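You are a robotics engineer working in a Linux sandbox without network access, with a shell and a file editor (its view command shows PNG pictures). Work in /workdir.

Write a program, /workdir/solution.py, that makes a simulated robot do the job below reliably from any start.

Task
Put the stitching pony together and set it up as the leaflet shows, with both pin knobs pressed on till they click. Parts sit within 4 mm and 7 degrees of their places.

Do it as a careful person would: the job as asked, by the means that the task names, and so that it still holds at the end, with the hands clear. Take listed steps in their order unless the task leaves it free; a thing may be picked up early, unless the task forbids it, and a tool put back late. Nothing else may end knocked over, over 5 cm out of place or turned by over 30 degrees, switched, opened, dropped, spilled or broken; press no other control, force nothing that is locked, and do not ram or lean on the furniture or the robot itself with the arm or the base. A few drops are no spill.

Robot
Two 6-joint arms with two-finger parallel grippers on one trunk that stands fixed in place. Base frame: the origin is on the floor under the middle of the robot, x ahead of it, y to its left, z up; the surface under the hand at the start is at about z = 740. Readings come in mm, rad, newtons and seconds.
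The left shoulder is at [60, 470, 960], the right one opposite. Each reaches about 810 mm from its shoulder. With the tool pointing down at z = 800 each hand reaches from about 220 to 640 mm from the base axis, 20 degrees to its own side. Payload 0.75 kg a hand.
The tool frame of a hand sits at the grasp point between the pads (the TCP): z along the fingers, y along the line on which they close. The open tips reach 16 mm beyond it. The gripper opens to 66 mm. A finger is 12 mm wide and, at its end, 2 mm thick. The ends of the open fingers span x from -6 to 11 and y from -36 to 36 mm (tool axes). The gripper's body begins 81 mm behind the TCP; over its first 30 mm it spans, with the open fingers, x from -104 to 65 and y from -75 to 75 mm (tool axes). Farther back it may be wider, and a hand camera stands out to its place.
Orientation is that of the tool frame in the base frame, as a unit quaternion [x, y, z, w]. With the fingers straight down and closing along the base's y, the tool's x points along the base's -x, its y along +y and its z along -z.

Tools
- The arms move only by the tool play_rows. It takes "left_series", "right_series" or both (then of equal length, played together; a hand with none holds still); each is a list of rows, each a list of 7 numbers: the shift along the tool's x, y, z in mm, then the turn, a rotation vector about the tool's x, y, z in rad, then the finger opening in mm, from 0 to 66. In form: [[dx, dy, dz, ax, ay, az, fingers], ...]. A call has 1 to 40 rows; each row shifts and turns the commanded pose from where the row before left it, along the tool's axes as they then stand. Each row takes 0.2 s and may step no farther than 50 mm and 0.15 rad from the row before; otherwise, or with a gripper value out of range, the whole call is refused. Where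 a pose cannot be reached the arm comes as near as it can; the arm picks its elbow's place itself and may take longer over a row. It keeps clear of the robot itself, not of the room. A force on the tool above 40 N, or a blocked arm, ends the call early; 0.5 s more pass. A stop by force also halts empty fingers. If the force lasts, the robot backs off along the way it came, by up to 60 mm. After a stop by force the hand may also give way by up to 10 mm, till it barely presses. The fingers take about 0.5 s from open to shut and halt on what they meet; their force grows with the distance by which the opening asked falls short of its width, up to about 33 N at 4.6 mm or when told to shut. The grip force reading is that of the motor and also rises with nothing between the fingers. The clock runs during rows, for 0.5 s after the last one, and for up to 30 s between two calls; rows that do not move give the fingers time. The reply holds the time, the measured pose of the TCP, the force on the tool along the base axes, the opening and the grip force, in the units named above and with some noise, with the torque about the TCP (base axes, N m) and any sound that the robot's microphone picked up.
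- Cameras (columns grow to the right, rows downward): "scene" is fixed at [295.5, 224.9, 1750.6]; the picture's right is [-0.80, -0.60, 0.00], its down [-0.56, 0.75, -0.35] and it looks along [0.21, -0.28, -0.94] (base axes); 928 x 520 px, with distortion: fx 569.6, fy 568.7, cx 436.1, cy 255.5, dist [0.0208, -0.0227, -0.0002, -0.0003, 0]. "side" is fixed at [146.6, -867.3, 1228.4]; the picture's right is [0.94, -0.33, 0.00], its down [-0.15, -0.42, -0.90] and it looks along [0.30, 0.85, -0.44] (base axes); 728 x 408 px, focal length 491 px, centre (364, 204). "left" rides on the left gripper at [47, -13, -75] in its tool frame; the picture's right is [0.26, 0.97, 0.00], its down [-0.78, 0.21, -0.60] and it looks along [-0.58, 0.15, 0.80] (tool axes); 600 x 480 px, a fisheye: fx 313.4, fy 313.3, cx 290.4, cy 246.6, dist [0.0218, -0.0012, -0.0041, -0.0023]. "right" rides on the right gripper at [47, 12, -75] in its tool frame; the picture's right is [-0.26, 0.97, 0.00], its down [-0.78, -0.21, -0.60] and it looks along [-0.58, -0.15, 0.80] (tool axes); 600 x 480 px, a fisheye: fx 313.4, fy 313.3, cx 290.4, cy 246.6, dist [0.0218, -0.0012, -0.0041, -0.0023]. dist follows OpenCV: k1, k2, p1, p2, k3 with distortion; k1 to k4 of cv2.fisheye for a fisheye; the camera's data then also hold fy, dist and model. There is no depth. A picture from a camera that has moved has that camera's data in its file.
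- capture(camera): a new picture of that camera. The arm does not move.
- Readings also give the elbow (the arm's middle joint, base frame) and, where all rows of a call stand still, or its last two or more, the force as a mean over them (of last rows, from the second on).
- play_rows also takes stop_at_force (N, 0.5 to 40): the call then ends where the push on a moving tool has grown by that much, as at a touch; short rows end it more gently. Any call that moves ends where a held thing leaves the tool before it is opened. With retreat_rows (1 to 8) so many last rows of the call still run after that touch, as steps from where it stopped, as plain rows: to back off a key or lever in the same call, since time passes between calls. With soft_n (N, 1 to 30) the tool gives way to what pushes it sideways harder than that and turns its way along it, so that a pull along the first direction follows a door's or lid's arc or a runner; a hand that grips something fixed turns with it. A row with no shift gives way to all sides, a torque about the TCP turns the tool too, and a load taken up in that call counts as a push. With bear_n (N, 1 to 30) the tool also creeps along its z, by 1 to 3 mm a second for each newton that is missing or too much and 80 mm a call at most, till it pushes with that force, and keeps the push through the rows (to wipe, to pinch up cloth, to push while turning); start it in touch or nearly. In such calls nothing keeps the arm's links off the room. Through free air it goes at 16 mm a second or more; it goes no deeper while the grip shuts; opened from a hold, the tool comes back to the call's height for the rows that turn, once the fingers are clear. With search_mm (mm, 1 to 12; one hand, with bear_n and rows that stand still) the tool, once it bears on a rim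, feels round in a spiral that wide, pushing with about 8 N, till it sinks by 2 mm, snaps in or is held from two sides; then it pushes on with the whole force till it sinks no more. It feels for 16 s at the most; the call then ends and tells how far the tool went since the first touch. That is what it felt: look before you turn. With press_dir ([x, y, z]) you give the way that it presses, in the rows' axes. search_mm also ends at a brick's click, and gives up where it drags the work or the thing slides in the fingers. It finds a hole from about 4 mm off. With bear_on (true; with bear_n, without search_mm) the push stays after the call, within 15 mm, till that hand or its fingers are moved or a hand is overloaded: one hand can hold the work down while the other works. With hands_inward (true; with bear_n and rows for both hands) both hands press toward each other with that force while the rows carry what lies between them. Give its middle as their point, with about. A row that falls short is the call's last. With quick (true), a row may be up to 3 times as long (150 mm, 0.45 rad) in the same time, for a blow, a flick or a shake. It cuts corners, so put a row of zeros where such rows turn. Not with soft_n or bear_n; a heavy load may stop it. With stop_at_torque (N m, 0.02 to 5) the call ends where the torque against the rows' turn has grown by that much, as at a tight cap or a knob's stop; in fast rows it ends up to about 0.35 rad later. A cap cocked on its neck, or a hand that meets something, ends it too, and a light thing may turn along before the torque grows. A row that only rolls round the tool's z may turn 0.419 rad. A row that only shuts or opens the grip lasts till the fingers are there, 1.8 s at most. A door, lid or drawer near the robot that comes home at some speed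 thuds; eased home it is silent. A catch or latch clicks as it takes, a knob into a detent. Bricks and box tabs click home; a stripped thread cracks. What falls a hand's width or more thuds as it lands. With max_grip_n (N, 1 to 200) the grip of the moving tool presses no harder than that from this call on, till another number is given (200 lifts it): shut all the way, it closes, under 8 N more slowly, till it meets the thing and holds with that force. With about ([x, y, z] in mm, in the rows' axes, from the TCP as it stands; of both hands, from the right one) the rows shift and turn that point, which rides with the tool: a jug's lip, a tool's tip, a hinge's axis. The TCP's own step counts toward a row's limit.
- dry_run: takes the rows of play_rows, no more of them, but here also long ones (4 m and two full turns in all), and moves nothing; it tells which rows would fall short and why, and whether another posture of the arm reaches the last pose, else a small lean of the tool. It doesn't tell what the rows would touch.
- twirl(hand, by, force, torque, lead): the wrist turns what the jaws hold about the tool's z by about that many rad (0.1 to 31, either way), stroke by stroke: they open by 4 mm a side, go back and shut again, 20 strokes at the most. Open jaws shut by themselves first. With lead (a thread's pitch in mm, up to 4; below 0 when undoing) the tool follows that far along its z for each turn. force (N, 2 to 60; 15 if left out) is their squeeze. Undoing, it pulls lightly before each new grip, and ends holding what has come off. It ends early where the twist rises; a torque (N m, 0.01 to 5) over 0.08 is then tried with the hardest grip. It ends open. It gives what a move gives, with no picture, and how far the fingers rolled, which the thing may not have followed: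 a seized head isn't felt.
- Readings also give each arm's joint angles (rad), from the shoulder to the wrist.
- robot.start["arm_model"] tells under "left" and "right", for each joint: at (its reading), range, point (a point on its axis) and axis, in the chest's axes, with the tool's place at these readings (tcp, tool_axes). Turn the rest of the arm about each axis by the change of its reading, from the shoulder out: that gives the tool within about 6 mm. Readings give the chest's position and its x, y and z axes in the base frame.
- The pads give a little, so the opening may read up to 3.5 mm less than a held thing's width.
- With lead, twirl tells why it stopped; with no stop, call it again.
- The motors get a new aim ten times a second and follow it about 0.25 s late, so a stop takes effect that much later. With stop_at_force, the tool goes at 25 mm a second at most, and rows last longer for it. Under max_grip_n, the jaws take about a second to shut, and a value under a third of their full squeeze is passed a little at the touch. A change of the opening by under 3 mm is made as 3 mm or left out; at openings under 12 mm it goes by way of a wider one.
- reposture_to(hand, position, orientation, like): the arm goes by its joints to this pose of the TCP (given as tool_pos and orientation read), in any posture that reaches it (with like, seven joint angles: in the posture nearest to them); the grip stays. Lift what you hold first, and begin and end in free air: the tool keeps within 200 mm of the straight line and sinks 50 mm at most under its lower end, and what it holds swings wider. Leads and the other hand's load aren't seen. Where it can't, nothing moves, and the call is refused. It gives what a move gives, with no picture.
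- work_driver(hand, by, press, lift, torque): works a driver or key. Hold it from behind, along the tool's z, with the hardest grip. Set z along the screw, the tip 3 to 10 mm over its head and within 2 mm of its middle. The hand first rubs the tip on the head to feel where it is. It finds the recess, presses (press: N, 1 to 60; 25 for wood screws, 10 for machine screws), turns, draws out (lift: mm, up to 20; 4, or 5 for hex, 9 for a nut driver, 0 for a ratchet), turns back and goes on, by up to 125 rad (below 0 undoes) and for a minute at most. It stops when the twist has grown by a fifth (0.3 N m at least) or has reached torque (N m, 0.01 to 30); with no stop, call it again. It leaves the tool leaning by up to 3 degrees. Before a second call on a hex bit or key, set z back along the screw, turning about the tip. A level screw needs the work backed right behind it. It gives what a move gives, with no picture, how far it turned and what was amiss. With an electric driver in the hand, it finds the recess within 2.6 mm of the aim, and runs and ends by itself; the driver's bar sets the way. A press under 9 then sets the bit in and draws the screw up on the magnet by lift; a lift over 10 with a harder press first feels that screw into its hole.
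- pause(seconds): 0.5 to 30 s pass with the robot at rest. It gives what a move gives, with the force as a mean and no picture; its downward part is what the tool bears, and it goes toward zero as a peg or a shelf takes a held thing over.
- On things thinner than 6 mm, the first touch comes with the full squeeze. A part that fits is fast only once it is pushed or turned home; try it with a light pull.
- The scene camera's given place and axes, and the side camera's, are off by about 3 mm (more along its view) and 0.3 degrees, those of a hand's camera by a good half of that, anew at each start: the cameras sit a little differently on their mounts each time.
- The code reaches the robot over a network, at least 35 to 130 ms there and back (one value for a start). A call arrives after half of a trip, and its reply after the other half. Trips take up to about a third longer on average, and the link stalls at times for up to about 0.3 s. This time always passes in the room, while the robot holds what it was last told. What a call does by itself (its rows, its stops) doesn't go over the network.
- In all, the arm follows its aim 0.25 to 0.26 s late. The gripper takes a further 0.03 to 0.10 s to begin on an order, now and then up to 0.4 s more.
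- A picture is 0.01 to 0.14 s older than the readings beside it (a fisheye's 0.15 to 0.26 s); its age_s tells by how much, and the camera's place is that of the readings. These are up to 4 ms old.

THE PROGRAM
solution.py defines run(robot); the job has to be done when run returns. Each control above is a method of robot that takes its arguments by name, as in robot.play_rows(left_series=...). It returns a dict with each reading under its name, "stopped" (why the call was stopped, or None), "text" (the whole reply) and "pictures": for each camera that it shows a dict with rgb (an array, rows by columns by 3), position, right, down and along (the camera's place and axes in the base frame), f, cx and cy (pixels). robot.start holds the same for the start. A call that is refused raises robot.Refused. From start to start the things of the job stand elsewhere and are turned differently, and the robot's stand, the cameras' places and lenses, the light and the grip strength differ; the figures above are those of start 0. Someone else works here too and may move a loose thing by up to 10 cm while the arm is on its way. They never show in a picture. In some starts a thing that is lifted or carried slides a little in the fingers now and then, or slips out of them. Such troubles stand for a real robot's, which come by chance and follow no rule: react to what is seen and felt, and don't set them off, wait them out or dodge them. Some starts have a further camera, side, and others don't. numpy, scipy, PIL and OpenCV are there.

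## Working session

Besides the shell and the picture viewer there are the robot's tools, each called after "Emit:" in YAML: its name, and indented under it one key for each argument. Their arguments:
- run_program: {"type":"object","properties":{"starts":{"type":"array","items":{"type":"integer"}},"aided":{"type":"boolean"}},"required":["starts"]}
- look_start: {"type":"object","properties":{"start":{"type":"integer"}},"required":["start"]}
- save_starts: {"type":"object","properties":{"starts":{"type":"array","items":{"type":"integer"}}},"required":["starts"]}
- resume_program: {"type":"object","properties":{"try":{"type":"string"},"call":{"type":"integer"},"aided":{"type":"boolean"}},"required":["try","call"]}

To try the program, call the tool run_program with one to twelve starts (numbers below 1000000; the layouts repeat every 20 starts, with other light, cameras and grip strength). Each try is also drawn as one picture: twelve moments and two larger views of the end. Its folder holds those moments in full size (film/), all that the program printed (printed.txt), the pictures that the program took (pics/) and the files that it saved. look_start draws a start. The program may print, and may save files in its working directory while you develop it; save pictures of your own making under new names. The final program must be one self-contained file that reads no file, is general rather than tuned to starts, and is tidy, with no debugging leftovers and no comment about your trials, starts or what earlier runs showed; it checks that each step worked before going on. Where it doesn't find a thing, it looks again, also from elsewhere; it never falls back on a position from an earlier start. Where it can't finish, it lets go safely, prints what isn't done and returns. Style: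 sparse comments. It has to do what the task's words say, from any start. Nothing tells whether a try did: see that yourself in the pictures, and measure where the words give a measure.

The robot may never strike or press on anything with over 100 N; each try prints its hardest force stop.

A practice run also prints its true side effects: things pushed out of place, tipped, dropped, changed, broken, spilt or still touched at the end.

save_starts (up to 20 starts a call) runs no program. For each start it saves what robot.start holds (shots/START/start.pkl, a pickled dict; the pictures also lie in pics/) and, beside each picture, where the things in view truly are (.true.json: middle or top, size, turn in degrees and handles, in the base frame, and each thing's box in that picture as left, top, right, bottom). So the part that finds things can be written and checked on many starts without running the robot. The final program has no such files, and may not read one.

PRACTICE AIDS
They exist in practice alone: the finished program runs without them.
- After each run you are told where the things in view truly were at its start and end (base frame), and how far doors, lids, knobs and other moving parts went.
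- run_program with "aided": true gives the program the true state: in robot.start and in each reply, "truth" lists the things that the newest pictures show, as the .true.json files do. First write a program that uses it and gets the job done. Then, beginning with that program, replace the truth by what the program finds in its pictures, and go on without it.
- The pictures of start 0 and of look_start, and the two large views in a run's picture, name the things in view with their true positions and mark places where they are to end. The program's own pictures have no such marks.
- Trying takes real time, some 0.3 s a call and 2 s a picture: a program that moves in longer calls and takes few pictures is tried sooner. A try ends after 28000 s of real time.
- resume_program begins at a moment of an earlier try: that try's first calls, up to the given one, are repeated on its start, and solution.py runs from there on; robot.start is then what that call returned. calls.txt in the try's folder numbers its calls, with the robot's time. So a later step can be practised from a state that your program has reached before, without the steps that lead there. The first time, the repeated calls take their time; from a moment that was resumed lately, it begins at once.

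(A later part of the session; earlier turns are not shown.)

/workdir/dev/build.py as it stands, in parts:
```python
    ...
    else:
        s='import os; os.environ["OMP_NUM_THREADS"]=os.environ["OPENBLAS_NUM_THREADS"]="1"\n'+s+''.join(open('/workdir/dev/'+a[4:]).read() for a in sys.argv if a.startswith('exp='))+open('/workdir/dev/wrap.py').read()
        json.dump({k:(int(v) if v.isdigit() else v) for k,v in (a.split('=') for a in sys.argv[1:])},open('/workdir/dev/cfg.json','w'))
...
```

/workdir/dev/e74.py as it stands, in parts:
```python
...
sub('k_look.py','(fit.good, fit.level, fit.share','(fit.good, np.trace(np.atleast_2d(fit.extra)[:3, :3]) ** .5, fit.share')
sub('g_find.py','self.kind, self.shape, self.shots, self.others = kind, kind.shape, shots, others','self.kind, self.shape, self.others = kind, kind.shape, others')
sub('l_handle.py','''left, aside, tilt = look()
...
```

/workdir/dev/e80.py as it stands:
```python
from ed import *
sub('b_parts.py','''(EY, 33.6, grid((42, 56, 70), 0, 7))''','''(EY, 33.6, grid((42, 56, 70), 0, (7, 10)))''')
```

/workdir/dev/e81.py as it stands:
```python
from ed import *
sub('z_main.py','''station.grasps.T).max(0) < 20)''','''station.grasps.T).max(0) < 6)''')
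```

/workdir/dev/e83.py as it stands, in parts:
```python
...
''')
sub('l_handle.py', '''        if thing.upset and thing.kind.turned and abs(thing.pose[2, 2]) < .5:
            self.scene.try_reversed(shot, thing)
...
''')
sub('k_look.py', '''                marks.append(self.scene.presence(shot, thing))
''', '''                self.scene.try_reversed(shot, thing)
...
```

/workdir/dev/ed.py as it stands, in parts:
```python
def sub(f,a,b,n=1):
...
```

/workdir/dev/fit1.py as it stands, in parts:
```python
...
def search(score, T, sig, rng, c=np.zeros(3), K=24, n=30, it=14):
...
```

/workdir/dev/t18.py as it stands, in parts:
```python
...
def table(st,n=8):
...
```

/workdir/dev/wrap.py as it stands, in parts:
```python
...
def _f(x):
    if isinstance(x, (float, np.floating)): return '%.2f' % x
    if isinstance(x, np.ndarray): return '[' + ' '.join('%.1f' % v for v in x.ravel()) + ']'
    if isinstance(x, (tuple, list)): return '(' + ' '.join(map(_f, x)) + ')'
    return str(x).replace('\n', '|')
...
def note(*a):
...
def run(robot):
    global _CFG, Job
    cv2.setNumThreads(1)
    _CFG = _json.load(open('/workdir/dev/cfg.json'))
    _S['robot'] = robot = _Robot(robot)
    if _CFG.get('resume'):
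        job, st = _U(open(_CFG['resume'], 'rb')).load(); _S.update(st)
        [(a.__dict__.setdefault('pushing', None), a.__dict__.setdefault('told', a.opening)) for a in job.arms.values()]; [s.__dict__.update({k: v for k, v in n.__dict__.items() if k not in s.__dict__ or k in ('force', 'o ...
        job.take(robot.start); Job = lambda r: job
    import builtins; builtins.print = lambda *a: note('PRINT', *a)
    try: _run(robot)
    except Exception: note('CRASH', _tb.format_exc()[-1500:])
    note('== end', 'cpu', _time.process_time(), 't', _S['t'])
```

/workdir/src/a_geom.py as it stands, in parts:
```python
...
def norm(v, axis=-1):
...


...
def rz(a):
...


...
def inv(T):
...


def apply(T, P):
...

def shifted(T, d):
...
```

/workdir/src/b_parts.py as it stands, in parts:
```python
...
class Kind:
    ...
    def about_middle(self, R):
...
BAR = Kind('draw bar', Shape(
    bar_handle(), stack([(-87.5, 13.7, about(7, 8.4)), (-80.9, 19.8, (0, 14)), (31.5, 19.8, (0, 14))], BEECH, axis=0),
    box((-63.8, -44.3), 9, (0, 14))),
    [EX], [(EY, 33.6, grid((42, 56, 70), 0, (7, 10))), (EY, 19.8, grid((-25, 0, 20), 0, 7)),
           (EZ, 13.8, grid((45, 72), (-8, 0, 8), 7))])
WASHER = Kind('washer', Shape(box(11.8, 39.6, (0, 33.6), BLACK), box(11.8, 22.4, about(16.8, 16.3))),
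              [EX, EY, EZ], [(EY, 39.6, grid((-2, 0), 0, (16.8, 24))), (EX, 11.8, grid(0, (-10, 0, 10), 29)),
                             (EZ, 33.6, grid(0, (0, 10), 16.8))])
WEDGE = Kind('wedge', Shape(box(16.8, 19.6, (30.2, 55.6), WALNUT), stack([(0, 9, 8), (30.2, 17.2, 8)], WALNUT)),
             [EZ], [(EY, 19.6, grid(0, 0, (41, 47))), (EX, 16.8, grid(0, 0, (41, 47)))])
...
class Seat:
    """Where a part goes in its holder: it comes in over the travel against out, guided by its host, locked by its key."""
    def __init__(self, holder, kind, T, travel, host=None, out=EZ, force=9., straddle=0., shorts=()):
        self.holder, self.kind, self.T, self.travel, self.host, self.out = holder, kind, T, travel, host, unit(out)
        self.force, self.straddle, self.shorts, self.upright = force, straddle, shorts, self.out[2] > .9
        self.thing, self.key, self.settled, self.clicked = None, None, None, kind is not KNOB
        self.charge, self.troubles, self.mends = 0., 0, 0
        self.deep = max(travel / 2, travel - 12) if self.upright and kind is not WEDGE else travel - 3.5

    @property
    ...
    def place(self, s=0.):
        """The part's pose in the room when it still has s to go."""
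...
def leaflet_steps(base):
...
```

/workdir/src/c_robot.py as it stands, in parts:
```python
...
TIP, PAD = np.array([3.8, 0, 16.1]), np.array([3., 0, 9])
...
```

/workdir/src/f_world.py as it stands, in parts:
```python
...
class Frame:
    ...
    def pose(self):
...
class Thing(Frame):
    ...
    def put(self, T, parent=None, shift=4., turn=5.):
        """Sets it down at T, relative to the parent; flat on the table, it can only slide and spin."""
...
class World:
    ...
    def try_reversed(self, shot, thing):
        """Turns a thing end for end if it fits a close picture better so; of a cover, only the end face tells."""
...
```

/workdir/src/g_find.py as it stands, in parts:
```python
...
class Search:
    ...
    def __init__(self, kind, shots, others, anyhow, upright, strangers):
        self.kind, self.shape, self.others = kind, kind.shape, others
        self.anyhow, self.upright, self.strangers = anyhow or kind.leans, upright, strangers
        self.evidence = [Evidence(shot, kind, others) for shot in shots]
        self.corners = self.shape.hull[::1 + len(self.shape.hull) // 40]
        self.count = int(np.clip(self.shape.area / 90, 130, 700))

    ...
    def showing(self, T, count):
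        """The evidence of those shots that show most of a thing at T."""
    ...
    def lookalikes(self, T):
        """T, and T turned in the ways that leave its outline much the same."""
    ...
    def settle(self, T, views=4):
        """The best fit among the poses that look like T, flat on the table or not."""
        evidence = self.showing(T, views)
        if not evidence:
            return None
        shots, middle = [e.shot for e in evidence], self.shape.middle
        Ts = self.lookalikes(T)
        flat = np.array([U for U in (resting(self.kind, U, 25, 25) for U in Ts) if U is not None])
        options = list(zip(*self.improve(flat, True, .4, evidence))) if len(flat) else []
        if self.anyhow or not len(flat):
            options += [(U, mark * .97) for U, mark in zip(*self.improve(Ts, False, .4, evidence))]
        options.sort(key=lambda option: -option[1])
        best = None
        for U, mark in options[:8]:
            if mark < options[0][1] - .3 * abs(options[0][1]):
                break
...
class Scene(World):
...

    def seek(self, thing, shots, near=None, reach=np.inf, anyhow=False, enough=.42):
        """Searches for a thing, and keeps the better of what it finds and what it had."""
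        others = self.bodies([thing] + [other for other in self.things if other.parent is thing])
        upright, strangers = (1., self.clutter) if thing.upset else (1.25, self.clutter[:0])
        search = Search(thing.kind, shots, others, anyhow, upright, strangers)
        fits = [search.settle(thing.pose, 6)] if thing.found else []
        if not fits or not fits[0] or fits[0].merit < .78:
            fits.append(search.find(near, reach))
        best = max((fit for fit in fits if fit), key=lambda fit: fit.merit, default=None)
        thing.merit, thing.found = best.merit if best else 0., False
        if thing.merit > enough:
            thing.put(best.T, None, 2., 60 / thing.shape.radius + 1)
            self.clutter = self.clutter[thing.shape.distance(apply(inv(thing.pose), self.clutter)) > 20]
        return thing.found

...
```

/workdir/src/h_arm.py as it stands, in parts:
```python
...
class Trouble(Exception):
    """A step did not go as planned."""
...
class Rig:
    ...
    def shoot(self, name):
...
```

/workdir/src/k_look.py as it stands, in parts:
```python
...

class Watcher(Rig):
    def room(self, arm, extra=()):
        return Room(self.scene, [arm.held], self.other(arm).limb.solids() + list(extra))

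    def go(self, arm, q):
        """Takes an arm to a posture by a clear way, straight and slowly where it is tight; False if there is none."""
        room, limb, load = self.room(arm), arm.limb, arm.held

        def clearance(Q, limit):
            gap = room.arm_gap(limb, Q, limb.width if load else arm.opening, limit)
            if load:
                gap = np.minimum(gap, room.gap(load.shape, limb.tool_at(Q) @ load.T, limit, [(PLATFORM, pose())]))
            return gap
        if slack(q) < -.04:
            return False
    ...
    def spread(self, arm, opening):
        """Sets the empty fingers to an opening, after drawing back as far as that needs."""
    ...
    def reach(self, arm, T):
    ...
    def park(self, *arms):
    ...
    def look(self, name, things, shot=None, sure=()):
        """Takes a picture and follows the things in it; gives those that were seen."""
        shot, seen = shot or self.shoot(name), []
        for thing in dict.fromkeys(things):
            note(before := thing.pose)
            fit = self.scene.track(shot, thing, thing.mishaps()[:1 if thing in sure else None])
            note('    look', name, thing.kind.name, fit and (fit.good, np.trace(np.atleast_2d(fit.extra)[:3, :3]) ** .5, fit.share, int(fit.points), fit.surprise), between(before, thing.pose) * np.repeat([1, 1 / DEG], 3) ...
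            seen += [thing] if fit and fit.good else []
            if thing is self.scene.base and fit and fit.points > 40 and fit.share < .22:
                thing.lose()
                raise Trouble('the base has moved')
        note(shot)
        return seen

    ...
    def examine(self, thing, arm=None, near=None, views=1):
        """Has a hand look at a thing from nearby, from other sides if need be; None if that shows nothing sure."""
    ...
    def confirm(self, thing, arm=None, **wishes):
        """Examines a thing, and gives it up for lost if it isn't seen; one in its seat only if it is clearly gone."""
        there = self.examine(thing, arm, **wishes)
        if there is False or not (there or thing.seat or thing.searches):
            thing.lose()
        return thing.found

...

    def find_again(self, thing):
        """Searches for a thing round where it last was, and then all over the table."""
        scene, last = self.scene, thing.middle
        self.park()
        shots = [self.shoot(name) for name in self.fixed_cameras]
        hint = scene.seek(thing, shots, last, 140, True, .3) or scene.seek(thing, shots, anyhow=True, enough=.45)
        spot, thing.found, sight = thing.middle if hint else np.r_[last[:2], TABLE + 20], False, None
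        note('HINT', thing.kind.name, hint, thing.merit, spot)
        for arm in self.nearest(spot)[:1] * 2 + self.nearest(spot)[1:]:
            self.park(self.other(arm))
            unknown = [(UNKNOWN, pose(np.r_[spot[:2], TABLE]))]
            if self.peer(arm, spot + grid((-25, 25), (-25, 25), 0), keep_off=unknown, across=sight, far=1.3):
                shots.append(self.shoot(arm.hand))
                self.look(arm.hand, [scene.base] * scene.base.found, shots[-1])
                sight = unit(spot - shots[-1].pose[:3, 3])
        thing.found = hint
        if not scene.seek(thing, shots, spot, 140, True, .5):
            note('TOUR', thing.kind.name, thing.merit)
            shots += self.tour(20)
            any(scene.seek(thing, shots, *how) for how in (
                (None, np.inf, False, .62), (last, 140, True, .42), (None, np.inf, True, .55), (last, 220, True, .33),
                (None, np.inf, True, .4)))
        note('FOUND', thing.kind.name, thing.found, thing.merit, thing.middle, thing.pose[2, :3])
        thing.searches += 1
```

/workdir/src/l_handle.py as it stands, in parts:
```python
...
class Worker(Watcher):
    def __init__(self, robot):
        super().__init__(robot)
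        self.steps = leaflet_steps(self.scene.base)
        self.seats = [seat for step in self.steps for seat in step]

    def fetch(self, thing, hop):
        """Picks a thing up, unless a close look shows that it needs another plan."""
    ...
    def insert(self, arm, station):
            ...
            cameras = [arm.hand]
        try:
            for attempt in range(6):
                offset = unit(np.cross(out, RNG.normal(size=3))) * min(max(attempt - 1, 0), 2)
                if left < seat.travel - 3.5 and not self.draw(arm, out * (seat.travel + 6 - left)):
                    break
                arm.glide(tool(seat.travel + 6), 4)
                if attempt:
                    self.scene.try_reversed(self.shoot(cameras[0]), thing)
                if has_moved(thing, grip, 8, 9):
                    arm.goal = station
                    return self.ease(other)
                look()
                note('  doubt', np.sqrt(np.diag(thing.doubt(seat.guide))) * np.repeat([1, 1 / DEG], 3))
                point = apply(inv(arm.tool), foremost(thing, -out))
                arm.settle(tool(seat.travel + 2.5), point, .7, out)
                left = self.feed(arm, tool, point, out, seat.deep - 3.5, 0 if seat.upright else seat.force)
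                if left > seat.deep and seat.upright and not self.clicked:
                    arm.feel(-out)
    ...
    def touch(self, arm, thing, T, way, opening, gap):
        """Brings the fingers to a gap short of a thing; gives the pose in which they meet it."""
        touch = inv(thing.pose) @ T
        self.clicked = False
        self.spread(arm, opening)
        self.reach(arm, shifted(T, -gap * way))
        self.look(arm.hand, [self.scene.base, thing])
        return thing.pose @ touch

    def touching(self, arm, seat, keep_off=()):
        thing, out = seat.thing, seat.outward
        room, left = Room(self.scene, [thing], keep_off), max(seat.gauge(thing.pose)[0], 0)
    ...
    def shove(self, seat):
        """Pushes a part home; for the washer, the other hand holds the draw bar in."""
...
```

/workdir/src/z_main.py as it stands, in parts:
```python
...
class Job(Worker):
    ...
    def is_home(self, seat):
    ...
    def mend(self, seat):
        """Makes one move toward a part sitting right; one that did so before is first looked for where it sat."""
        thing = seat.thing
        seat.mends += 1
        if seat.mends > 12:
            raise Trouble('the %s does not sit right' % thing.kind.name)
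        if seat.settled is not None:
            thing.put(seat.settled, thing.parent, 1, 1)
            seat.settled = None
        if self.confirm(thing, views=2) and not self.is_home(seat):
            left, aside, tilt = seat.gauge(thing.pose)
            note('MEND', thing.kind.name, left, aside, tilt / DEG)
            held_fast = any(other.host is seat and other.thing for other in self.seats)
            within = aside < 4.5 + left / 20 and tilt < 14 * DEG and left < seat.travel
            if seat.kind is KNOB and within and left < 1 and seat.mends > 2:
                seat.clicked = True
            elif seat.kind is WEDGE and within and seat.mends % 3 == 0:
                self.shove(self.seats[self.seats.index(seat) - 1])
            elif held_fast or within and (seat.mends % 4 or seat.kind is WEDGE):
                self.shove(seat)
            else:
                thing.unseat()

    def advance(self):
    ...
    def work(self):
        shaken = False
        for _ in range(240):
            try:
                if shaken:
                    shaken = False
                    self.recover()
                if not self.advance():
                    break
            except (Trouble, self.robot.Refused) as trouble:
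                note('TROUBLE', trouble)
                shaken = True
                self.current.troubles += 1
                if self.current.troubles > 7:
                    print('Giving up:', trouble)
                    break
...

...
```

```bash
cd /workdir; python3 - <<'E'
import re,glob,numpy as np
rows=[]
for f in sorted(glob.glob('runs/04[2-5]*/log.txt')):
    if 'start111' in f or '043_start100' in f: continue
    for l in open(f):
        m=re.search(r'look (\w+) base \((\w+) ([\d.]+) ([\d.]+) (\d+) ([\d.]+)\)',l)
        if m: rows.append((m[2]=='True',float(m[3]),float(m[4]),int(m[5]),f[5:17],l.split()[0]))
s=np.array([r[2] for r in rows]); p=np.array([r[3] for r in rows]); e=np.array([r[1] for r in rows])
print(len(rows), 'share<.74',(s<=.74).mean(), 'extra>0',(e>0).mean())
for lo in (40,100,150,200):
    print(lo,[(t,int(((s<t)&(p>lo)).sum())) for t in (.3,.4,.45,.5,.55,.6)])
print([r for r in rows if r[2]<.5 and r[3]>100])
E
```

```text
4807 share<.74 0.13022675265238196 extra>0 0.006240898689411275
40 [(0.3, 0), (0.4, 2), (0.45, 3), (0.5, 13), (0.55, 38), (0.6, 85)]
100 [(0.3, 0), (0.4, 0), (0.45, 0), (0.5, 7), (0.55, 27), (0.6, 65)]
150 [(0.3, 0), (0.4, 0), (0.45, 0), (0.5, 7), (0.55, 22), (0.6, 54)]
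200 [(0.3, 0), (0.4, 0), (0.45, 0), (0.5, 5), (0.55, 18), (0.6, 37)]
[(False, 0.0, 0.48, 188, '042_start76/', '1401/380'), (False, 0.0, 0.46, 311, '043_start103', '869/244'), (False, 0.0, 0.46, 311, '043_start103', '875/246'), (False, 0.0, 0.48, 183, '043_start108', '1037/297'), (False, 0.0, 0.48, 215, '045_start118', '814/240'), (False, 0.0, 0.49, 217, '045_start118', '818/242'), (False, 0.0, 0.45, 206, '045_start118', '836/244')]
```

```bash
cd /workdir; awk -F/ '$1>=205 && $1<=345' runs/045_start115/log.txt | grep -v -E "travel|way |settle|look .* base" | cut -c1-150 | head -150
```

```text
206/64   feed 24.78 [0.5 1.0 2.9] [-2.6 2.4 3.4]
207/64   feed 21.78 [1.4 0.1 5.8] [-4.5 4.6 5.3]
208/64   TEXT None (the left tool went since the first touch: [-1.0, 1.8, -1.0])
210/64   FELT jaw 27.09 [1.3 0.1 0.0]
212/65     look right jaw (True 2.87 0.78 209 2.53) [-3.4 -0.1 1.4 -0.1 1.6 -0.3]
213/66     look left jaw (True 2.85 0.88 81 1.71) [4.7 0.0 -0.4 0.0 -2.0 0.1]
213/66   gauge 27.95 2.34 0.78
217/68     look right jaw (True 2.86 0.84 187 2.16) [-6.3 0.2 0.7 0.1 2.7 -0.2]
218/69     look left jaw (True 2.85 0.77 92 2.13) [5.8 -0.2 -0.4 -0.1 -2.5 0.2]
218/69   doubt [1.4 0.6 0.3 0.2 0.5 0.4]
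225/69   feed 30.49 [0.3 -1.0 1.3] [0.3 0.3 0.7]
226/69   feed 27.49 [-0.1 -0.2 0.9] [-8.8 4.1 1.7]
227/69   feed 24.49 [1.1 -0.6 3.4] [-5.1 3.7 5.7]
228/69   TEXT None (the left tool went since the first touch: [-0.4, -0.1, -0.9])
230/69   FELT jaw 27.32 [0.2 -0.2 -0.0]
232/70     look right jaw (True 2.86 0.84 210 2.56) [-4.5 -1.0 1.2 -0.4 2.0 -0.1]
233/71     look left jaw (True 2.84 0.85 84 1.88) [5.0 0.1 -0.1 0.0 -2.2 0.0]
233/71   gauge 28.37 1.30 0.32
237/73     look right jaw (True 2.84 0.88 189 1.99) [-5.7 0.1 0.6 0.0 2.5 0.1]
238/74     look left jaw (True 2.84 0.74 92 1.94) [5.1 -0.1 -0.1 -0.1 -2.1 0.1]
238/74   doubt [1.3 0.6 0.3 0.2 0.5 0.4]
241/74   feed 26.08 [0.2 -2.3 2.5] [-10.1 6.8 3.2]
242/74   feed 23.08 [0.4 -2.9 5.4] [-1.4 1.7 6.6]
243/74   TEXT None (the left tool went since the first touch: [-2.5, -2.5, -0.1])
245/74   FELT jaw 28.22 [-1.8 -4.9 -0.0]
247/75     look right jaw (True 2.83 0.88 172 1.46) [-1.5 -0.5 0.7 -0.2 0.8 -0.2]
248/76     look left jaw (True 2.82 0.77 91 1.87) [4.1 -0.0 0.2 -0.0 -1.8 0.0]
248/76   gauge 29.20 4.09 1.34
252/78     look right jaw (True 2.81 0.82 197 1.79) [-5.1 -0.4 0.2 -0.2 2.1 -0.0]
253/79     look left jaw (True 2.82 0.79 84 1.76) [4.4 -0.1 -0.0 -0.0 -1.9 0.1]
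253/79   doubt [1.4 0.6 0.3 0.2 0.5 0.4]
260/79   feed 27.05 [0.3 0.1 2.1] [3.9 -2.0 3.0]
261/79   feed 24.05 [0.8 -1.3 4.9] [-11.2 6.0 3.8]
262/79   TEXT None (the left tool went since the first touch: [-2.7, -1.7, -1.2])
264/79   FELT jaw 28.65 [0.3 -5.0 -0.0]
266/80     look right jaw (True 2.81 0.82 204 1.41) [0.4 0.3 0.7 0.1 -0.1 -0.0]
267/81     look left jaw (True 2.80 0.79 83 1.80) [3.8 -0.1 0.2 -0.0 -1.7 0.0]
267/81   gauge 29.79 1.64 1.16
271/83     look right jaw (True 2.79 0.87 182 1.76) [-4.9 0.3 0.2 0.1 2.2 -0.2]
272/84     look left jaw (True 2.80 0.81 83 1.86) [4.8 -0.0 -0.1 -0.0 -2.1 -0.0]
272/84   doubt [1.3 0.6 0.3 0.2 0.5 0.4]
279/84   feed 28.85 [0.1 0.3 0.3] [3.1 -0.4 0.4]
280/84   feed 25.85 [-0.0 0.3 3.1] [-6.4 4.7 3.0]
281/84   feed 22.85 [0.3 -0.2 6.0] [1.4 0.5 2.9]
282/84   TEXT None (the left tool went since the first touch: [-2.3, 0.9, -0.8])
284/84   FELT jaw 28.95 [-0.5 0.0 -0.0]
286/85     look right jaw (True 2.79 0.83 199 2.45) [-5.6 -0.7 1.0 -0.2 2.4 -0.4]
287/86     look left jaw (True 2.78 0.83 82 1.57) [3.9 0.1 -0.1 0.0 -1.7 0.1]
287/86   gauge 29.64 1.94 3.73
291/88     look right jaw (True 2.78 0.90 159 1.44) [-4.1 -0.1 0.4 -0.0 1.8 -0.1]
292/89     look left jaw (True 2.78 0.80 84 1.60) [4.2 0.1 -0.2 0.1 -1.8 0.1]
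292/89   doubt [1.3 0.6 0.3 0.2 0.5 0.4]
298/89   feed 29.53 [0.4 -0.0 2.3] [1.1 -0.7 1.6]
299/89   feed 26.53 [0.0 0.7 2.1] [-5.5 4.1 3.6]
300/89   feed 23.53 [0.7 -0.0 4.7] [0.2 2.3 3.4]
301/89   TEXT None (the left tool went since the first touch: [-2.1, 1.6, -0.8])
303/89   FELT jaw 27.84 [-1.2 1.3 0.0]
305/90     look right jaw (True 2.78 0.83 211 1.92) [-5.4 -0.3 0.6 -0.1 2.3 0.1]
306/91     look left jaw (True 2.77 0.81 84 1.50) [3.6 0.1 -0.1 0.0 -1.5 0.1]
306/91   gauge 28.16 2.70 3.22
307/91   draw -0.96
308/91   draw -0.26
308/91 TROUBLE the jaw does not go in
309/91 == advance cpu 57.60 t 492.00
309/91   deliver jaw seat [532.1 206.5 746.4] [-0.0 -0.0 1.0]
312/92     look left jaw (True 20.32 0.80 175 0.88) [-4.8 -0.1 -2.1 -0.1 1.7 0.0]
314/93     look left jaw (True 2.82 0.87 176 0.25) [-0.0 0.0 0.0 0.0 0.0 0.1]
316/94     look right rack (True 0.00 0.93 173 0.46) [-0.2 -0.8 0.0 0.0 -0.0 0.1]
316/94     look right jaw (True 2.82 0.80 140 0.64) [0.6 -0.2 -0.3 -0.1 -0.3 -0.1]
317/95     look left rack (True 0.00 0.65 111 1.12) [0.2 0.6 -0.0 0.1 0.0 -0.1]
317/95     look left jaw (True 2.82 0.86 176 0.40) [-0.8 0.2 0.1 0.1 0.4 0.0]
320/96     look right rack (True 0.00 0.92 174 0.52) [-0.1 -0.0 0.0 0.0 -0.0 0.0]
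320/96     look right jaw (True 2.82 0.81 140 0.38) [0.8 -0.1 -0.0 -0.1 -0.4 -0.0]
321/97     look left rack (True 0.00 0.64 109 0.50) [-0.0 0.0 0.0 0.0 0.0 -0.0]
321/97     look left jaw (True 2.82 0.87 176 0.35) [-0.9 0.1 0.0 0.0 0.4 0.0]
321/97   doubt [0.5 0.4 0.4 0.2 0.2 0.3]
323/97   feed 16.73 [-0.5 -0.3 -0.9] [-6.9 0.1 1.1]
324/97   feed 13.73 [-0.3 1.0 -0.1] [-3.1 0.1 0.6]
325/97   feed 10.73 [0.4 0.5 -0.4] [-1.4 -0.5 2.1]
326/97   feed 7.73 [-0.6 0.4 -0.7] [1.3 0.9 1.0]
327/97   feed 5.00 [-0.9 0.8 -1.9] [-6.4 -0.3 1.4]
328/97   feed 0.13 [-0.2 0.5 1.0] [-6.9 0.5 4.4]
329/97   feed -2.87 [0.7 -0.8 4.2] [-2.6 1.2 6.1]
330/97     push 3 [0.7 -1.1 4.1] [4.1 -0.3 6.4]
331/97     push 6 [0.9 -1.0 4.1] [0.3 0.2 8.8]
332/97     push 9 [0.8 -1.1 4.1] [-0.3 0.2 10.4]
334/98     look right rack (True 0.00 0.94 180 0.37) [-0.0 0.0 0.0 0.0 -0.0 0.0]
334/98     look right jaw (True 2.82 0.88 117 0.47) [1.1 0.1 -0.0 0.0 -0.5 0.0]
335/99     look left rack (True 0.00 0.67 112 0.78) [0.0 0.1 0.0 0.0 0.0 -0.0]
335/99     look left jaw (True 2.82 0.83 155 0.52) [0.4 -0.2 -0.1 -0.1 -0.2 -0.1]
335/99   gauge 1.02 1.01 0.21
340/100     look right rack (True 0.00 0.92 180 0.41) [-0.0 -0.0 0.0 -0.0 -0.0 0.0]
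340/100     look right jaw (True 0.00 0.88 130 0.81) [0.7 -0.2 0.1 -0.5 -0.8 -0.0]
341/101     look left rack (True 0.00 0.88 175 0.84) [-0.0 0.0 0.0 0.0 0.0 -0.0]
341/101     look left jaw (True 0.00 0.84 162 1.12) [-0.7 0.3 -0.1 0.3 0.7 -0.1]
341/101   SEATED jaw True [1.1 0.5 0.3] [206.7 -532.7 741.1 -0.2 -0.4 0.0]
341/101 == advance cpu 59.77 t 525.70
343/103 PLAN jaw (left) 7.32 grasp [1.6 0.0 108.9] [-0.9 0.0 -0.4] 43.80 0
```

```bash
cd /workdir/dev; cat ed.py; cat > e85.py <<'E'
from ed import *
sub('b_parts.py', """        self.deep = max(travel / 2, travel - 12) if self.upright and kind is not WEDGE else travel - 3.5
""", """        self.deep = travel - {BAR: 35, WASHER: 19, WEDGE: 3.5}.get(kind, min(travel / 2, 12))
""")
sub('k_look.py', """            if thing is self.scene.base and fit and fit.points > 40 and fit.share < .22:
""", """            if thing is self.scene.base and fit and fit.share < np.interp(fit.points, (40, 120), (.22, .4), left=0):
""")
sub('k_look.py', """        \"\"\"Examines a thing, and gives it up for lost if it isn't seen; one in its seat only if it is clearly gone.\"\"\"
        there = self.examine(thing, arm, **wishes)
        if there is False or not (there or thing.seat or thing.searches):
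""", """        \"\"\"Examines a thing, and gives it up for lost if it isn't seen; one that sat right only if it is clearly gone.\"\"\"
        there = self.examine(thing, arm, **wishes)
        if there is False or not (there or thing.searches or thing.seat and thing.seat.settled is not None):
""")
sub('k_look.py', """    def find_again(self, thing):
        \"\"\"Searches for a thing round where it last was, and then all over the table.\"\"\"
        scene, last = self.scene, thing.middle
        self.park()
        shots = [self.shoot(name) for name in self.fixed_cameras]
        hint = scene.seek(thing, shots, last, 140, True, .3) or scene.seek(thing, shots, anyhow=True, enough=.45)
""", """    def find_again(self, thing):
        \"\"\"Searches for a thing in its seats and round where it last was, and then all over the table.\"\"\"
        scene, last, heading = self.scene, thing.middle, thing.pose[:3, 0]
        places = [seat.place() for seat in self.seats if seat.kind is thing.kind and not seat.thing and thing.upset]
        self.park()
        shots = [self.shoot(name) for name in self.fixed_cameras]
        hint = scene.seek(thing, shots, last, 140, True, .3, places) or scene.seek(thing, shots, anyhow=True, enough=.45)
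""")
sub('k_look.py', """        if not scene.seek(thing, shots, spot, 140, True, .5):
""", """        if not scene.seek(thing, shots, spot, 140, True, .5, places):
""")
sub('k_look.py', """        note('FOUND',""", """        if thing.found and thing.kind.fixture and thing.pose[:3, 0] @ heading < -.5:
            thing.put(thing.pose @ thing.kind.about_middle(rz(np.pi)), None, 3, 2)
        note('FOUND',""")
sub('k_look.py', """class Watcher(Rig):
""", """class Watcher(Rig):
    def __init__(self, robot):
        super().__init__(robot)
        self.steps = leaflet_steps(self.scene.base)
        self.seats = [seat for step in self.steps for seat in step]

""")
sub('l_handle.py', """    def __init__(self, robot):
        super().__init__(robot)
        self.steps = leaflet_steps(self.scene.base)
        self.seats = [seat for step in self.steps for seat in step]

""", "")
sub('g_find.py', """anyhow=False, enough=.42):
        \"\"\"Searches for a thing, and keeps the better of what it finds and what it had.\"\"\"
""", """anyhow=False, enough=.42, places=()):
        \"\"\"Searches for a thing, and keeps the best of what it finds, what it had and what shows at the places.\"\"\"
""")
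sub('g_find.py', """        fits = [search.settle(thing.pose, 6)] if thing.found else []
        if not fits or not fits[0] or fits[0].merit < .78:
""", """        fits = [search.settle(T, 6) for T in [thing.pose] * thing.found + list(places)]
        if not any(fit and fit.merit >= .78 for fit in fits):
""")
sub('l_handle.py', """                    self.scene.try_reversed(self.shoot(cameras[0]), thing)
""", """                    self.scene.try_reversed(self.shoot(cameras[0]), thing)
                    cameras.reverse()
""")
sub('l_handle.py', """        touch = inv(thing.pose) @ T
        self.clicked = False
        self.spread(arm, opening)
        self.reach(arm, shifted(T, -gap * way))
        self.look(arm.hand, [self.scene.base, thing])
        return thing.pose @ touch
""", """        touch = inv(thing.pose) @ T
        self.clicked = False
        self.spread(arm, opening)
        self.reach(arm, shifted(T, -gap * way))
        self.look(arm.hand, [self.scene.base, thing])
        if norm(apply(thing.pose @ touch, TIP) - apply(T, TIP)) > 14:
            raise Trouble('the %s is not where it was' % thing.kind.name)
        return thing.pose @ touch
""")
sub('z_main.py', """                self.shove(seat)
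            else:
""", """                self.shove(seat)
                self.confirm(thing)
            else:
""")
E
PYTHONPATH=. python3 e85.py; grep -n "deep" ../src/*.py; python3 - <<'E'
for t,d in ((12,None),(28,None),(20,None),(16,None),(61,None),(10,None),(16.5,None),(7.5,None),(17,None)): print(t, max(t/2,t-12), t-min(t/2,12))
E
```

```text
def sub(f,a,b,n=1):
    f='/workdir/src/'+f if not f.startswith('/') else f
    s=open(f).read(); assert s.count(a)>=1,(f,a); assert n==0 or s.count(a)==1,('many',f,a); open(f,'w').write(s.replace(a,b))
def cut(f,a,b,new):
    f='/workdir/src/'+f
    s=open(f).read(); i=s.index(a); j=s.index(b,i+1) if b else len(s); open(f,'w').write(s[:i]+new+s[j:])
../src/b_parts.py:133:        self.deep = travel - {BAR: 35, WASHER: 19, WEDGE: 3.5}.get(kind, min(travel / 2, 12))
../src/l_handle.py:219:                left = self.feed(arm, tool, point, out, seat.deep - 3.5, 0 if seat.upright else seat.force)
../src/l_handle.py:220:                if left > seat.deep and seat.upright and not self.clicked:
../src/l_handle.py:230:                if self.clicked or left < seat.deep and aside < (8 if left < 3 else 5):
12 6.0 6.0
28 16 16
20 10.0 10.0
16 8.0 8.0
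61 49 49
10 5.0 5.0
16.5 8.25 8.25
7.5 3.75 3.75
17 8.5 8.5
```

```bash
cd /workdir/dev; cat > e86.py <<'E'
from ed import *
sub('z_main.py', """            thing.put(seat.settled, thing.parent, 1, 1)
            seat.settled = None
        if self.confirm(thing, views=2) and not self.is_home(seat):
""", """            thing.put(seat.settled, thing.parent, 1, 1)
        there, seat.settled = self.confirm(thing, views=2), None
        if there and not self.is_home(seat):
""")
sub('/workdir/dev/wrap.py', "('force', 'out', 'T', 'lean')", "('force', 'out', 'T', 'lean', 'deep')")
E
PYTHONPATH=. python3 e86.py; ls ../runs/045_start111/snap*; python3 build.py calls=1500 seats=7 resume=/workdir/runs/045_start111/snap700.pkl; cat cfg.json
```

```text
../runs/045_start111/snap0.pkl
../runs/045_start111/snap116.pkl
../runs/045_start111/snap175.pkl
../runs/045_start111/snap229.pkl
../runs/045_start111/snap286.pkl
../runs/045_start111/snap34.pkl
../runs/045_start111/snap343.pkl
../runs/045_start111/snap401.pkl
../runs/045_start111/snap458.pkl
../runs/045_start111/snap521.pkl
../runs/045_start111/snap554.pkl
../runs/045_start111/snap66.pkl
../runs/045_start111/snap700.pkl
../runs/045_start111/snap800.pkl
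../runs/045_start111/snap844.pkl
../runs/045_start111/snap888.pkl
../runs/045_start111/snap890.pkl
../runs/045_start111/snap892.pkl
../runs/045_start111/snap894.pkl
../runs/045_start111/snap896.pkl
../runs/045_start111/snap898.pkl
../runs/045_start111/snap900.pkl
../runs/045_start111/snap902.pkl
{"calls": 1500, "seats": 7, "resume": "/workdir/runs/045_start111/snap700.pkl"}
```

```bash
cd /workdir/dev; python3 build.py calls=1500 seats=8 resume=/workdir/runs/045_start111/snap700.pkl
```

```text
(no output)
```

Emit:
resume_program:
  try: "045_start111"
  call: 700

```text
start 111: the program ran to its end; ended at 960 s after 17 calls; force stops 0; side effects: none; picture: runs/046_start111/film.png
truly, at the start (base frame, mm): stitching pony base middle [476.0, 23.0, 761.0], turned -85.0 degrees; spacer block middle [328.0, 271.0, 781.0], turned -88.0 degrees; pony jaw middle [581.0, 419.0, 753.0], turned -50.0 degrees; leather jaw cover middle [599.0, -56.0, 751.0], turned -100.0 degrees; pony jaw middle [360.0, 314.0, 749.0], turned 6.0 degrees; leather jaw cover middle [435.0, -197.0, 751.0], turned -35.0 degrees; draw bar middle [345.0, -210.0, 747.0], turned -105.0 degrees; leather washer middle [420.0, -263.0, 757.0], turned -93.0 degrees; wedge middle [279.0, 251.0, 768.0], turned 97.0 degrees; reel pin middle [335.0, 157.0, 785.0], turned -99.0 degrees; thread reel middle [702.0, -263.0, 764.0], turned 121.0 degrees; reel pin middle [327.0, 112.0, 785.0], turned -99.0 degrees; thread reel middle [575.0, -202.0, 764.0], turned -148.0 degrees; needle case middle [306.0, -64.0, 771.0], turned 89.0 degrees; beeswax block middle [601.0, 91.0, 752.0], turned -23.0 degrees; pin knob middle [475.0, -255.0, 749.0], turned -100.0 degrees
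truly, at the end (base frame, mm): stitching pony base middle [473.0, 62.0, 761.0], turned -85.0 degrees; spacer block middle [473.0, 62.0, 811.0], turned -85.0 degrees; pony jaw middle [472.0, 80.0, 838.0], turned 95.0 degrees; leather jaw cover middle [473.0, 71.0, 913.0], turned -85.0 degrees; pony jaw middle [475.0, 44.0, 838.0], turned -85.0 degrees; leather jaw cover middle [474.0, 52.0, 913.0], turned 95.0 degrees; draw bar middle [482.0, -57.0, 778.0], turned -86.0 degrees; leather washer middle [477.0, 100.0, 799.0], turned -85.0 degrees; wedge middle [279.0, 251.0, 768.0], turned 97.0 degrees; reel pin middle [335.0, 157.0, 785.0], turned -99.0 degrees; thread reel middle [702.0, -263.0, 764.0], turned 121.0 degrees; reel pin middle [327.0, 112.0, 785.0], turned -99.0 degrees; thread reel middle [575.0, -202.0, 764.0], turned -148.0 degrees; needle case middle [306.0, -64.0, 771.0], turned 89.0 degrees; beeswax block middle [370.0, -40.0, 752.0], turned -76.0 degrees; pin knob middle [475.0, -255.0, 749.0], turned -100.0 degrees
```

```bash
cd /workdir; cat runs/046_start111/log.txt | cut -c1-1600
```

```text
700/196 == advance cpu 1.64 t 0.00
702/198 MISSING cover (0.07 nan)
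702/198   way left 1 24 2 1
703/198 travel left miss [0.7 -3.5 5.2 -2.1 -6.5 4.3]
704/199     look left base (False 0.00 0.35 262 0.94) [0.0 0.0 0.0 0.0 0.0 0.0]
704/199 TROUBLE the base has moved
705/199 == advance cpu 2.12 t 934.80
705/199   way left 1 24 1 1
706/199 travel left miss [4.5 12.1 -9.9 -8.4 5.6 6.8]
709/201 HINT base True 0.70 [472.2 61.3 761.6]
709/201   way left 1 24 1 1
710/201 travel left miss [0.6 0.9 0.5 -7.0 -2.5 0.5]
711/202   way left 1 24 1 1
712/202 travel left miss [-1.5 2.6 2.3 0.1 -5.0 -3.8]
713/203   way left 1 24 1 1
714/203 travel left miss [1.8 -1.7 7.5 -0.4 2.5 1.5]
715/203   way right 1 24 1 1
716/203 travel right miss [11.6 -3.1 0.1 5.0 3.3 3.7]
717/204 CRASH Traceback (most recent call last):|  File "solution.py", line 3168, in run|    try: _run(robot)|         ~~~~^^^^^^^|  File "solution.py", line 3101, in run|    Job(robot).work()|    ~~~~~~~~~~~~~~~^^|  File "solution.py", line 3074, in work|    if not self.advance():|           ~~~~~~~~~~~~^^|  File "solution.py", line 3155, in _advance2|    return _advance(self)|  File "solution.py", line 3024, in advance|    self.find_again(self.scene.base)|    ~~~~~~~~~~~~~~~^^^^^^^^^^^^^^^^^|  File "solution.py", line 2373, in find_again|    if not scene.seek(thing, shots, spot, 140, True, .5, places):|           ~~~~~~~~~~^^^^^^^^^^^^^^^^^^^^^^^^^^^^^^^^^^^^^^^^^^^|  File "solution.py", line 1499, in seek|    fits.append(search.find(near, reach))|                ~~~~~~~~~~~^^^^^^^^^^^^^|  File "solution.py", line 1422, in find|    fit = self.settle(T)|  File "solution.py", line 1401, in settle|    best.merit = best.share * min(self.contrast(best.T, evidence), self.contrast(best.T, self.evidence) + .3, 1)|                 ^^^^^^^^^^|AttributeError: 'NoneType' object has no attribute 'share'|
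717/204 == end cpu 7.44 t 960.30
```

```bash
cd /workdir/dev; cat > e87.py <<'E'
from ed import *
sub('g_find.py', """        self.anyhow, self.upright, self.strangers = anyhow or kind.leans, upright, strangers
""", """        self.anyhow, self.upright, self.strangers = anyhow and not kind.fixture or kind.leans, upright, strangers
""")
sub('g_find.py', """        evidence = self.showing(T, views)
        if not evidence:
            return None
        shots, middle = [e.shot for e in evidence], self.shape.middle
        Ts = self.lookalikes(T)
""", """        evidence, Ts = self.showing(T, views), self.lookalikes(T)
        if not evidence or not len(Ts):
            return None
        shots, middle = [e.shot for e in evidence], self.shape.middle
""")
sub('z_main.py', """            except (Trouble, self.robot.Refused) as trouble:
                note('TROUBLE', trouble)
""", """            except Exception as trouble:
                note('TROUBLE', trouble)
""")
sub('z_main.py', """        except (Trouble, self.robot.Refused) as trouble:
            print('Could not clear away:', trouble)
""", """        except Exception as trouble:
            print('Could not clear away:', trouble)
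""")
sub('/workdir/dev/wrap.py', """    if isinstance(x, (float, np.floating)): return '%.2f' % x
""", """    if isinstance(x, Exception) and not isinstance(x, Trouble): return 'CRASH ' + _tb.format_exc()[-1500:].replace('\\n', '|')
    if isinstance(x, (float, np.floating)): return '%.2f' % x
""")
E
PYTHONPATH=. python3 e87.py; python3 build.py calls=1500 seats=8 resume=/workdir/runs/045_start111/snap700.pkl
```

```text
(no output)
```

Emit:
resume_program:
  try: "045_start111"
  call: 700

```text
start 111: the program ran to its end; ended at 1358 s after 312 calls; force stops 0; side effects: none; picture: runs/047_start111/film.png
truly, at the start (base frame, mm): stitching pony base middle [476.0, 23.0, 761.0], turned -85.0 degrees; spacer block middle [328.0, 271.0, 781.0], turned -88.0 degrees; pony jaw middle [581.0, 419.0, 753.0], turned -50.0 degrees; leather jaw cover middle [599.0, -56.0, 751.0], turned -100.0 degrees; pony jaw middle [360.0, 314.0, 749.0], turned 6.0 degrees; leather jaw cover middle [435.0, -197.0, 751.0], turned -35.0 degrees; draw bar middle [345.0, -210.0, 747.0], turned -105.0 degrees; leather washer middle [420.0, -263.0, 757.0], turned -93.0 degrees; wedge middle [279.0, 251.0, 768.0], turned 97.0 degrees; reel pin middle [335.0, 157.0, 785.0], turned -99.0 degrees; thread reel middle [702.0, -263.0, 764.0], turned 121.0 degrees; reel pin middle [327.0, 112.0, 785.0], turned -99.0 degrees; thread reel middle [575.0, -202.0, 764.0], turned -148.0 degrees; needle case middle [306.0, -64.0, 771.0], turned 89.0 degrees; beeswax block middle [601.0, 91.0, 752.0], turned -23.0 degrees; pin knob middle [475.0, -255.0, 749.0], turned -100.0 degrees
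truly, at the end (base frame, mm): stitching pony base middle [474.0, 62.0, 761.0], turned -85.0 degrees; spacer block middle [474.0, 62.0, 811.0], turned -85.0 degrees; pony jaw middle [472.0, 80.0, 838.0], turned 95.0 degrees; leather jaw cover middle [473.0, 72.0, 913.0], turned -85.0 degrees; pony jaw middle [475.0, 44.0, 838.0], turned -85.0 degrees; leather jaw cover middle [474.0, 53.0, 913.0], turned 95.0 degrees; draw bar middle [474.0, 60.0, 817.0], turned -86.0 degrees; leather washer middle [471.0, 100.0, 817.0], turned 95.0 degrees; wedge middle [470.0, 115.0, 822.0], turned 94.0 degrees; reel pin middle [335.0, 157.0, 785.0], turned -99.0 degrees; thread reel middle [702.0, -263.0, 764.0], turned 121.0 degrees; reel pin middle [327.0, 112.0, 785.0], turned -99.0 degrees; thread reel middle [575.0, -202.0, 764.0], turned -148.0 degrees; needle case middle [306.0, -64.0, 771.0], turned 89.0 degrees; beeswax block middle [370.0, -40.0, 752.0], turned -76.0 degrees; pin knob middle [475.0, -255.0, 749.0], turned -100.0 degrees
```

```bash
cd /workdir; grep -n -E "TROUBLE|SEATED|MEND|MISSING|FOUND|HINT|PLAN|STAGE|SHOVE|deliver|PRINT|FLIPPED|gauge" runs/047_start111/log.txt | cut -c1-200; rm -rf /tmp/src_bak11; cp -r src /tmp/src_bak11; df -h /workdir /tmp | tail -2
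```

```text
2:702/198 MISSING cover (0.07 nan)
6:704/199 TROUBLE the base has moved
10:709/201 HINT base True 0.70 [472.2 61.2 761.6]
19:717/204 FOUND base True 0.60 [472.0 60.6 761.6] [0.0 0.0 1.0]
38:733/213 HINT draw bar True 0.63 [478.5 -58.4 778.3]
50:741/216 FOUND draw bar True 0.86 [480.4 -58.6 777.0] [-0.2 0.0 1.0]
51:741/216 PLAN draw bar (right) 4.87 grasp [62.4 0.0 14.6] [-0.7 -0.0 -0.7] 33.60 0
76:762/222   deliver draw bar seat [472.6 59.8 809.7] [0.0 0.0 1.0]
150:826/230   gauge -1.57 1.34 0.51
155:832/232   SEATED draw bar True [-0.2 1.0 0.7] [-0.3 0.9 0.4 0.5 0.2 0.3]
157:834/234 MISSING washer (0.10 0.01)
170:844/238 HINT washer True 0.56 [478.1 124.4 770.3]
182:852/241 FOUND washer True 0.70 [474.0 127.1 769.9] [-1.0 -0.0 0.0]
183:852/241 PLAN washer (left) 8.55 grasp [-11.9 0.0 31.4] [0.9 0.0 -0.4] 39.60 0
207:872/247   deliver washer seat [470.3 99.1 800.5] [-0.0 0.0 1.0]
224:881/251   SHOVE draw bar right -0.22 0.12
272:922/254   gauge -1.69 1.00 1.23
275:928/255   SHOVED draw bar [-1.0 1.3 0.8]
279:929/256   SEATED washer True [-0.4 0.4 1.7] [0.0 1.0 -0.2 -0.2 0.8 -1.2]
281:931/258 PLAN wedge (left) 4.49 grasp [-10.6 0.0 53.4] [0.7 -0.0 -0.7] 19.60 0
307:953/264   deliver wedge seat [468.9 114.7 793.5] [0.0 -0.0 1.0]
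317:958/266   deliver wedge seat [468.9 114.7 793.5] [0.0 -0.0 1.0]
380:1000/274   gauge 0.35 1.32 2.14
389:1006/276   SEATED wedge True [0.2 1.0 1.4] [0.6 2.1 0.9 0.8 0.6 0.0]
395:1012/276 PRINT Not done: reel pin, reel pin, blue reel, gold reel, knob, knob, needle case, beeswax
/dev/vda        252G   27G   55G  33% /
/dev/vda        252G   27G   55G  33% /
```

```bash
cd /workdir/dev; python3 build.py calls=2300
rm -rf ../runs/0[0-3]*/my ../runs/0[0-3]*/pics; df -h /workdir | tail -1
```

```text
/dev/vda        252G   12G   70G  14% /
```

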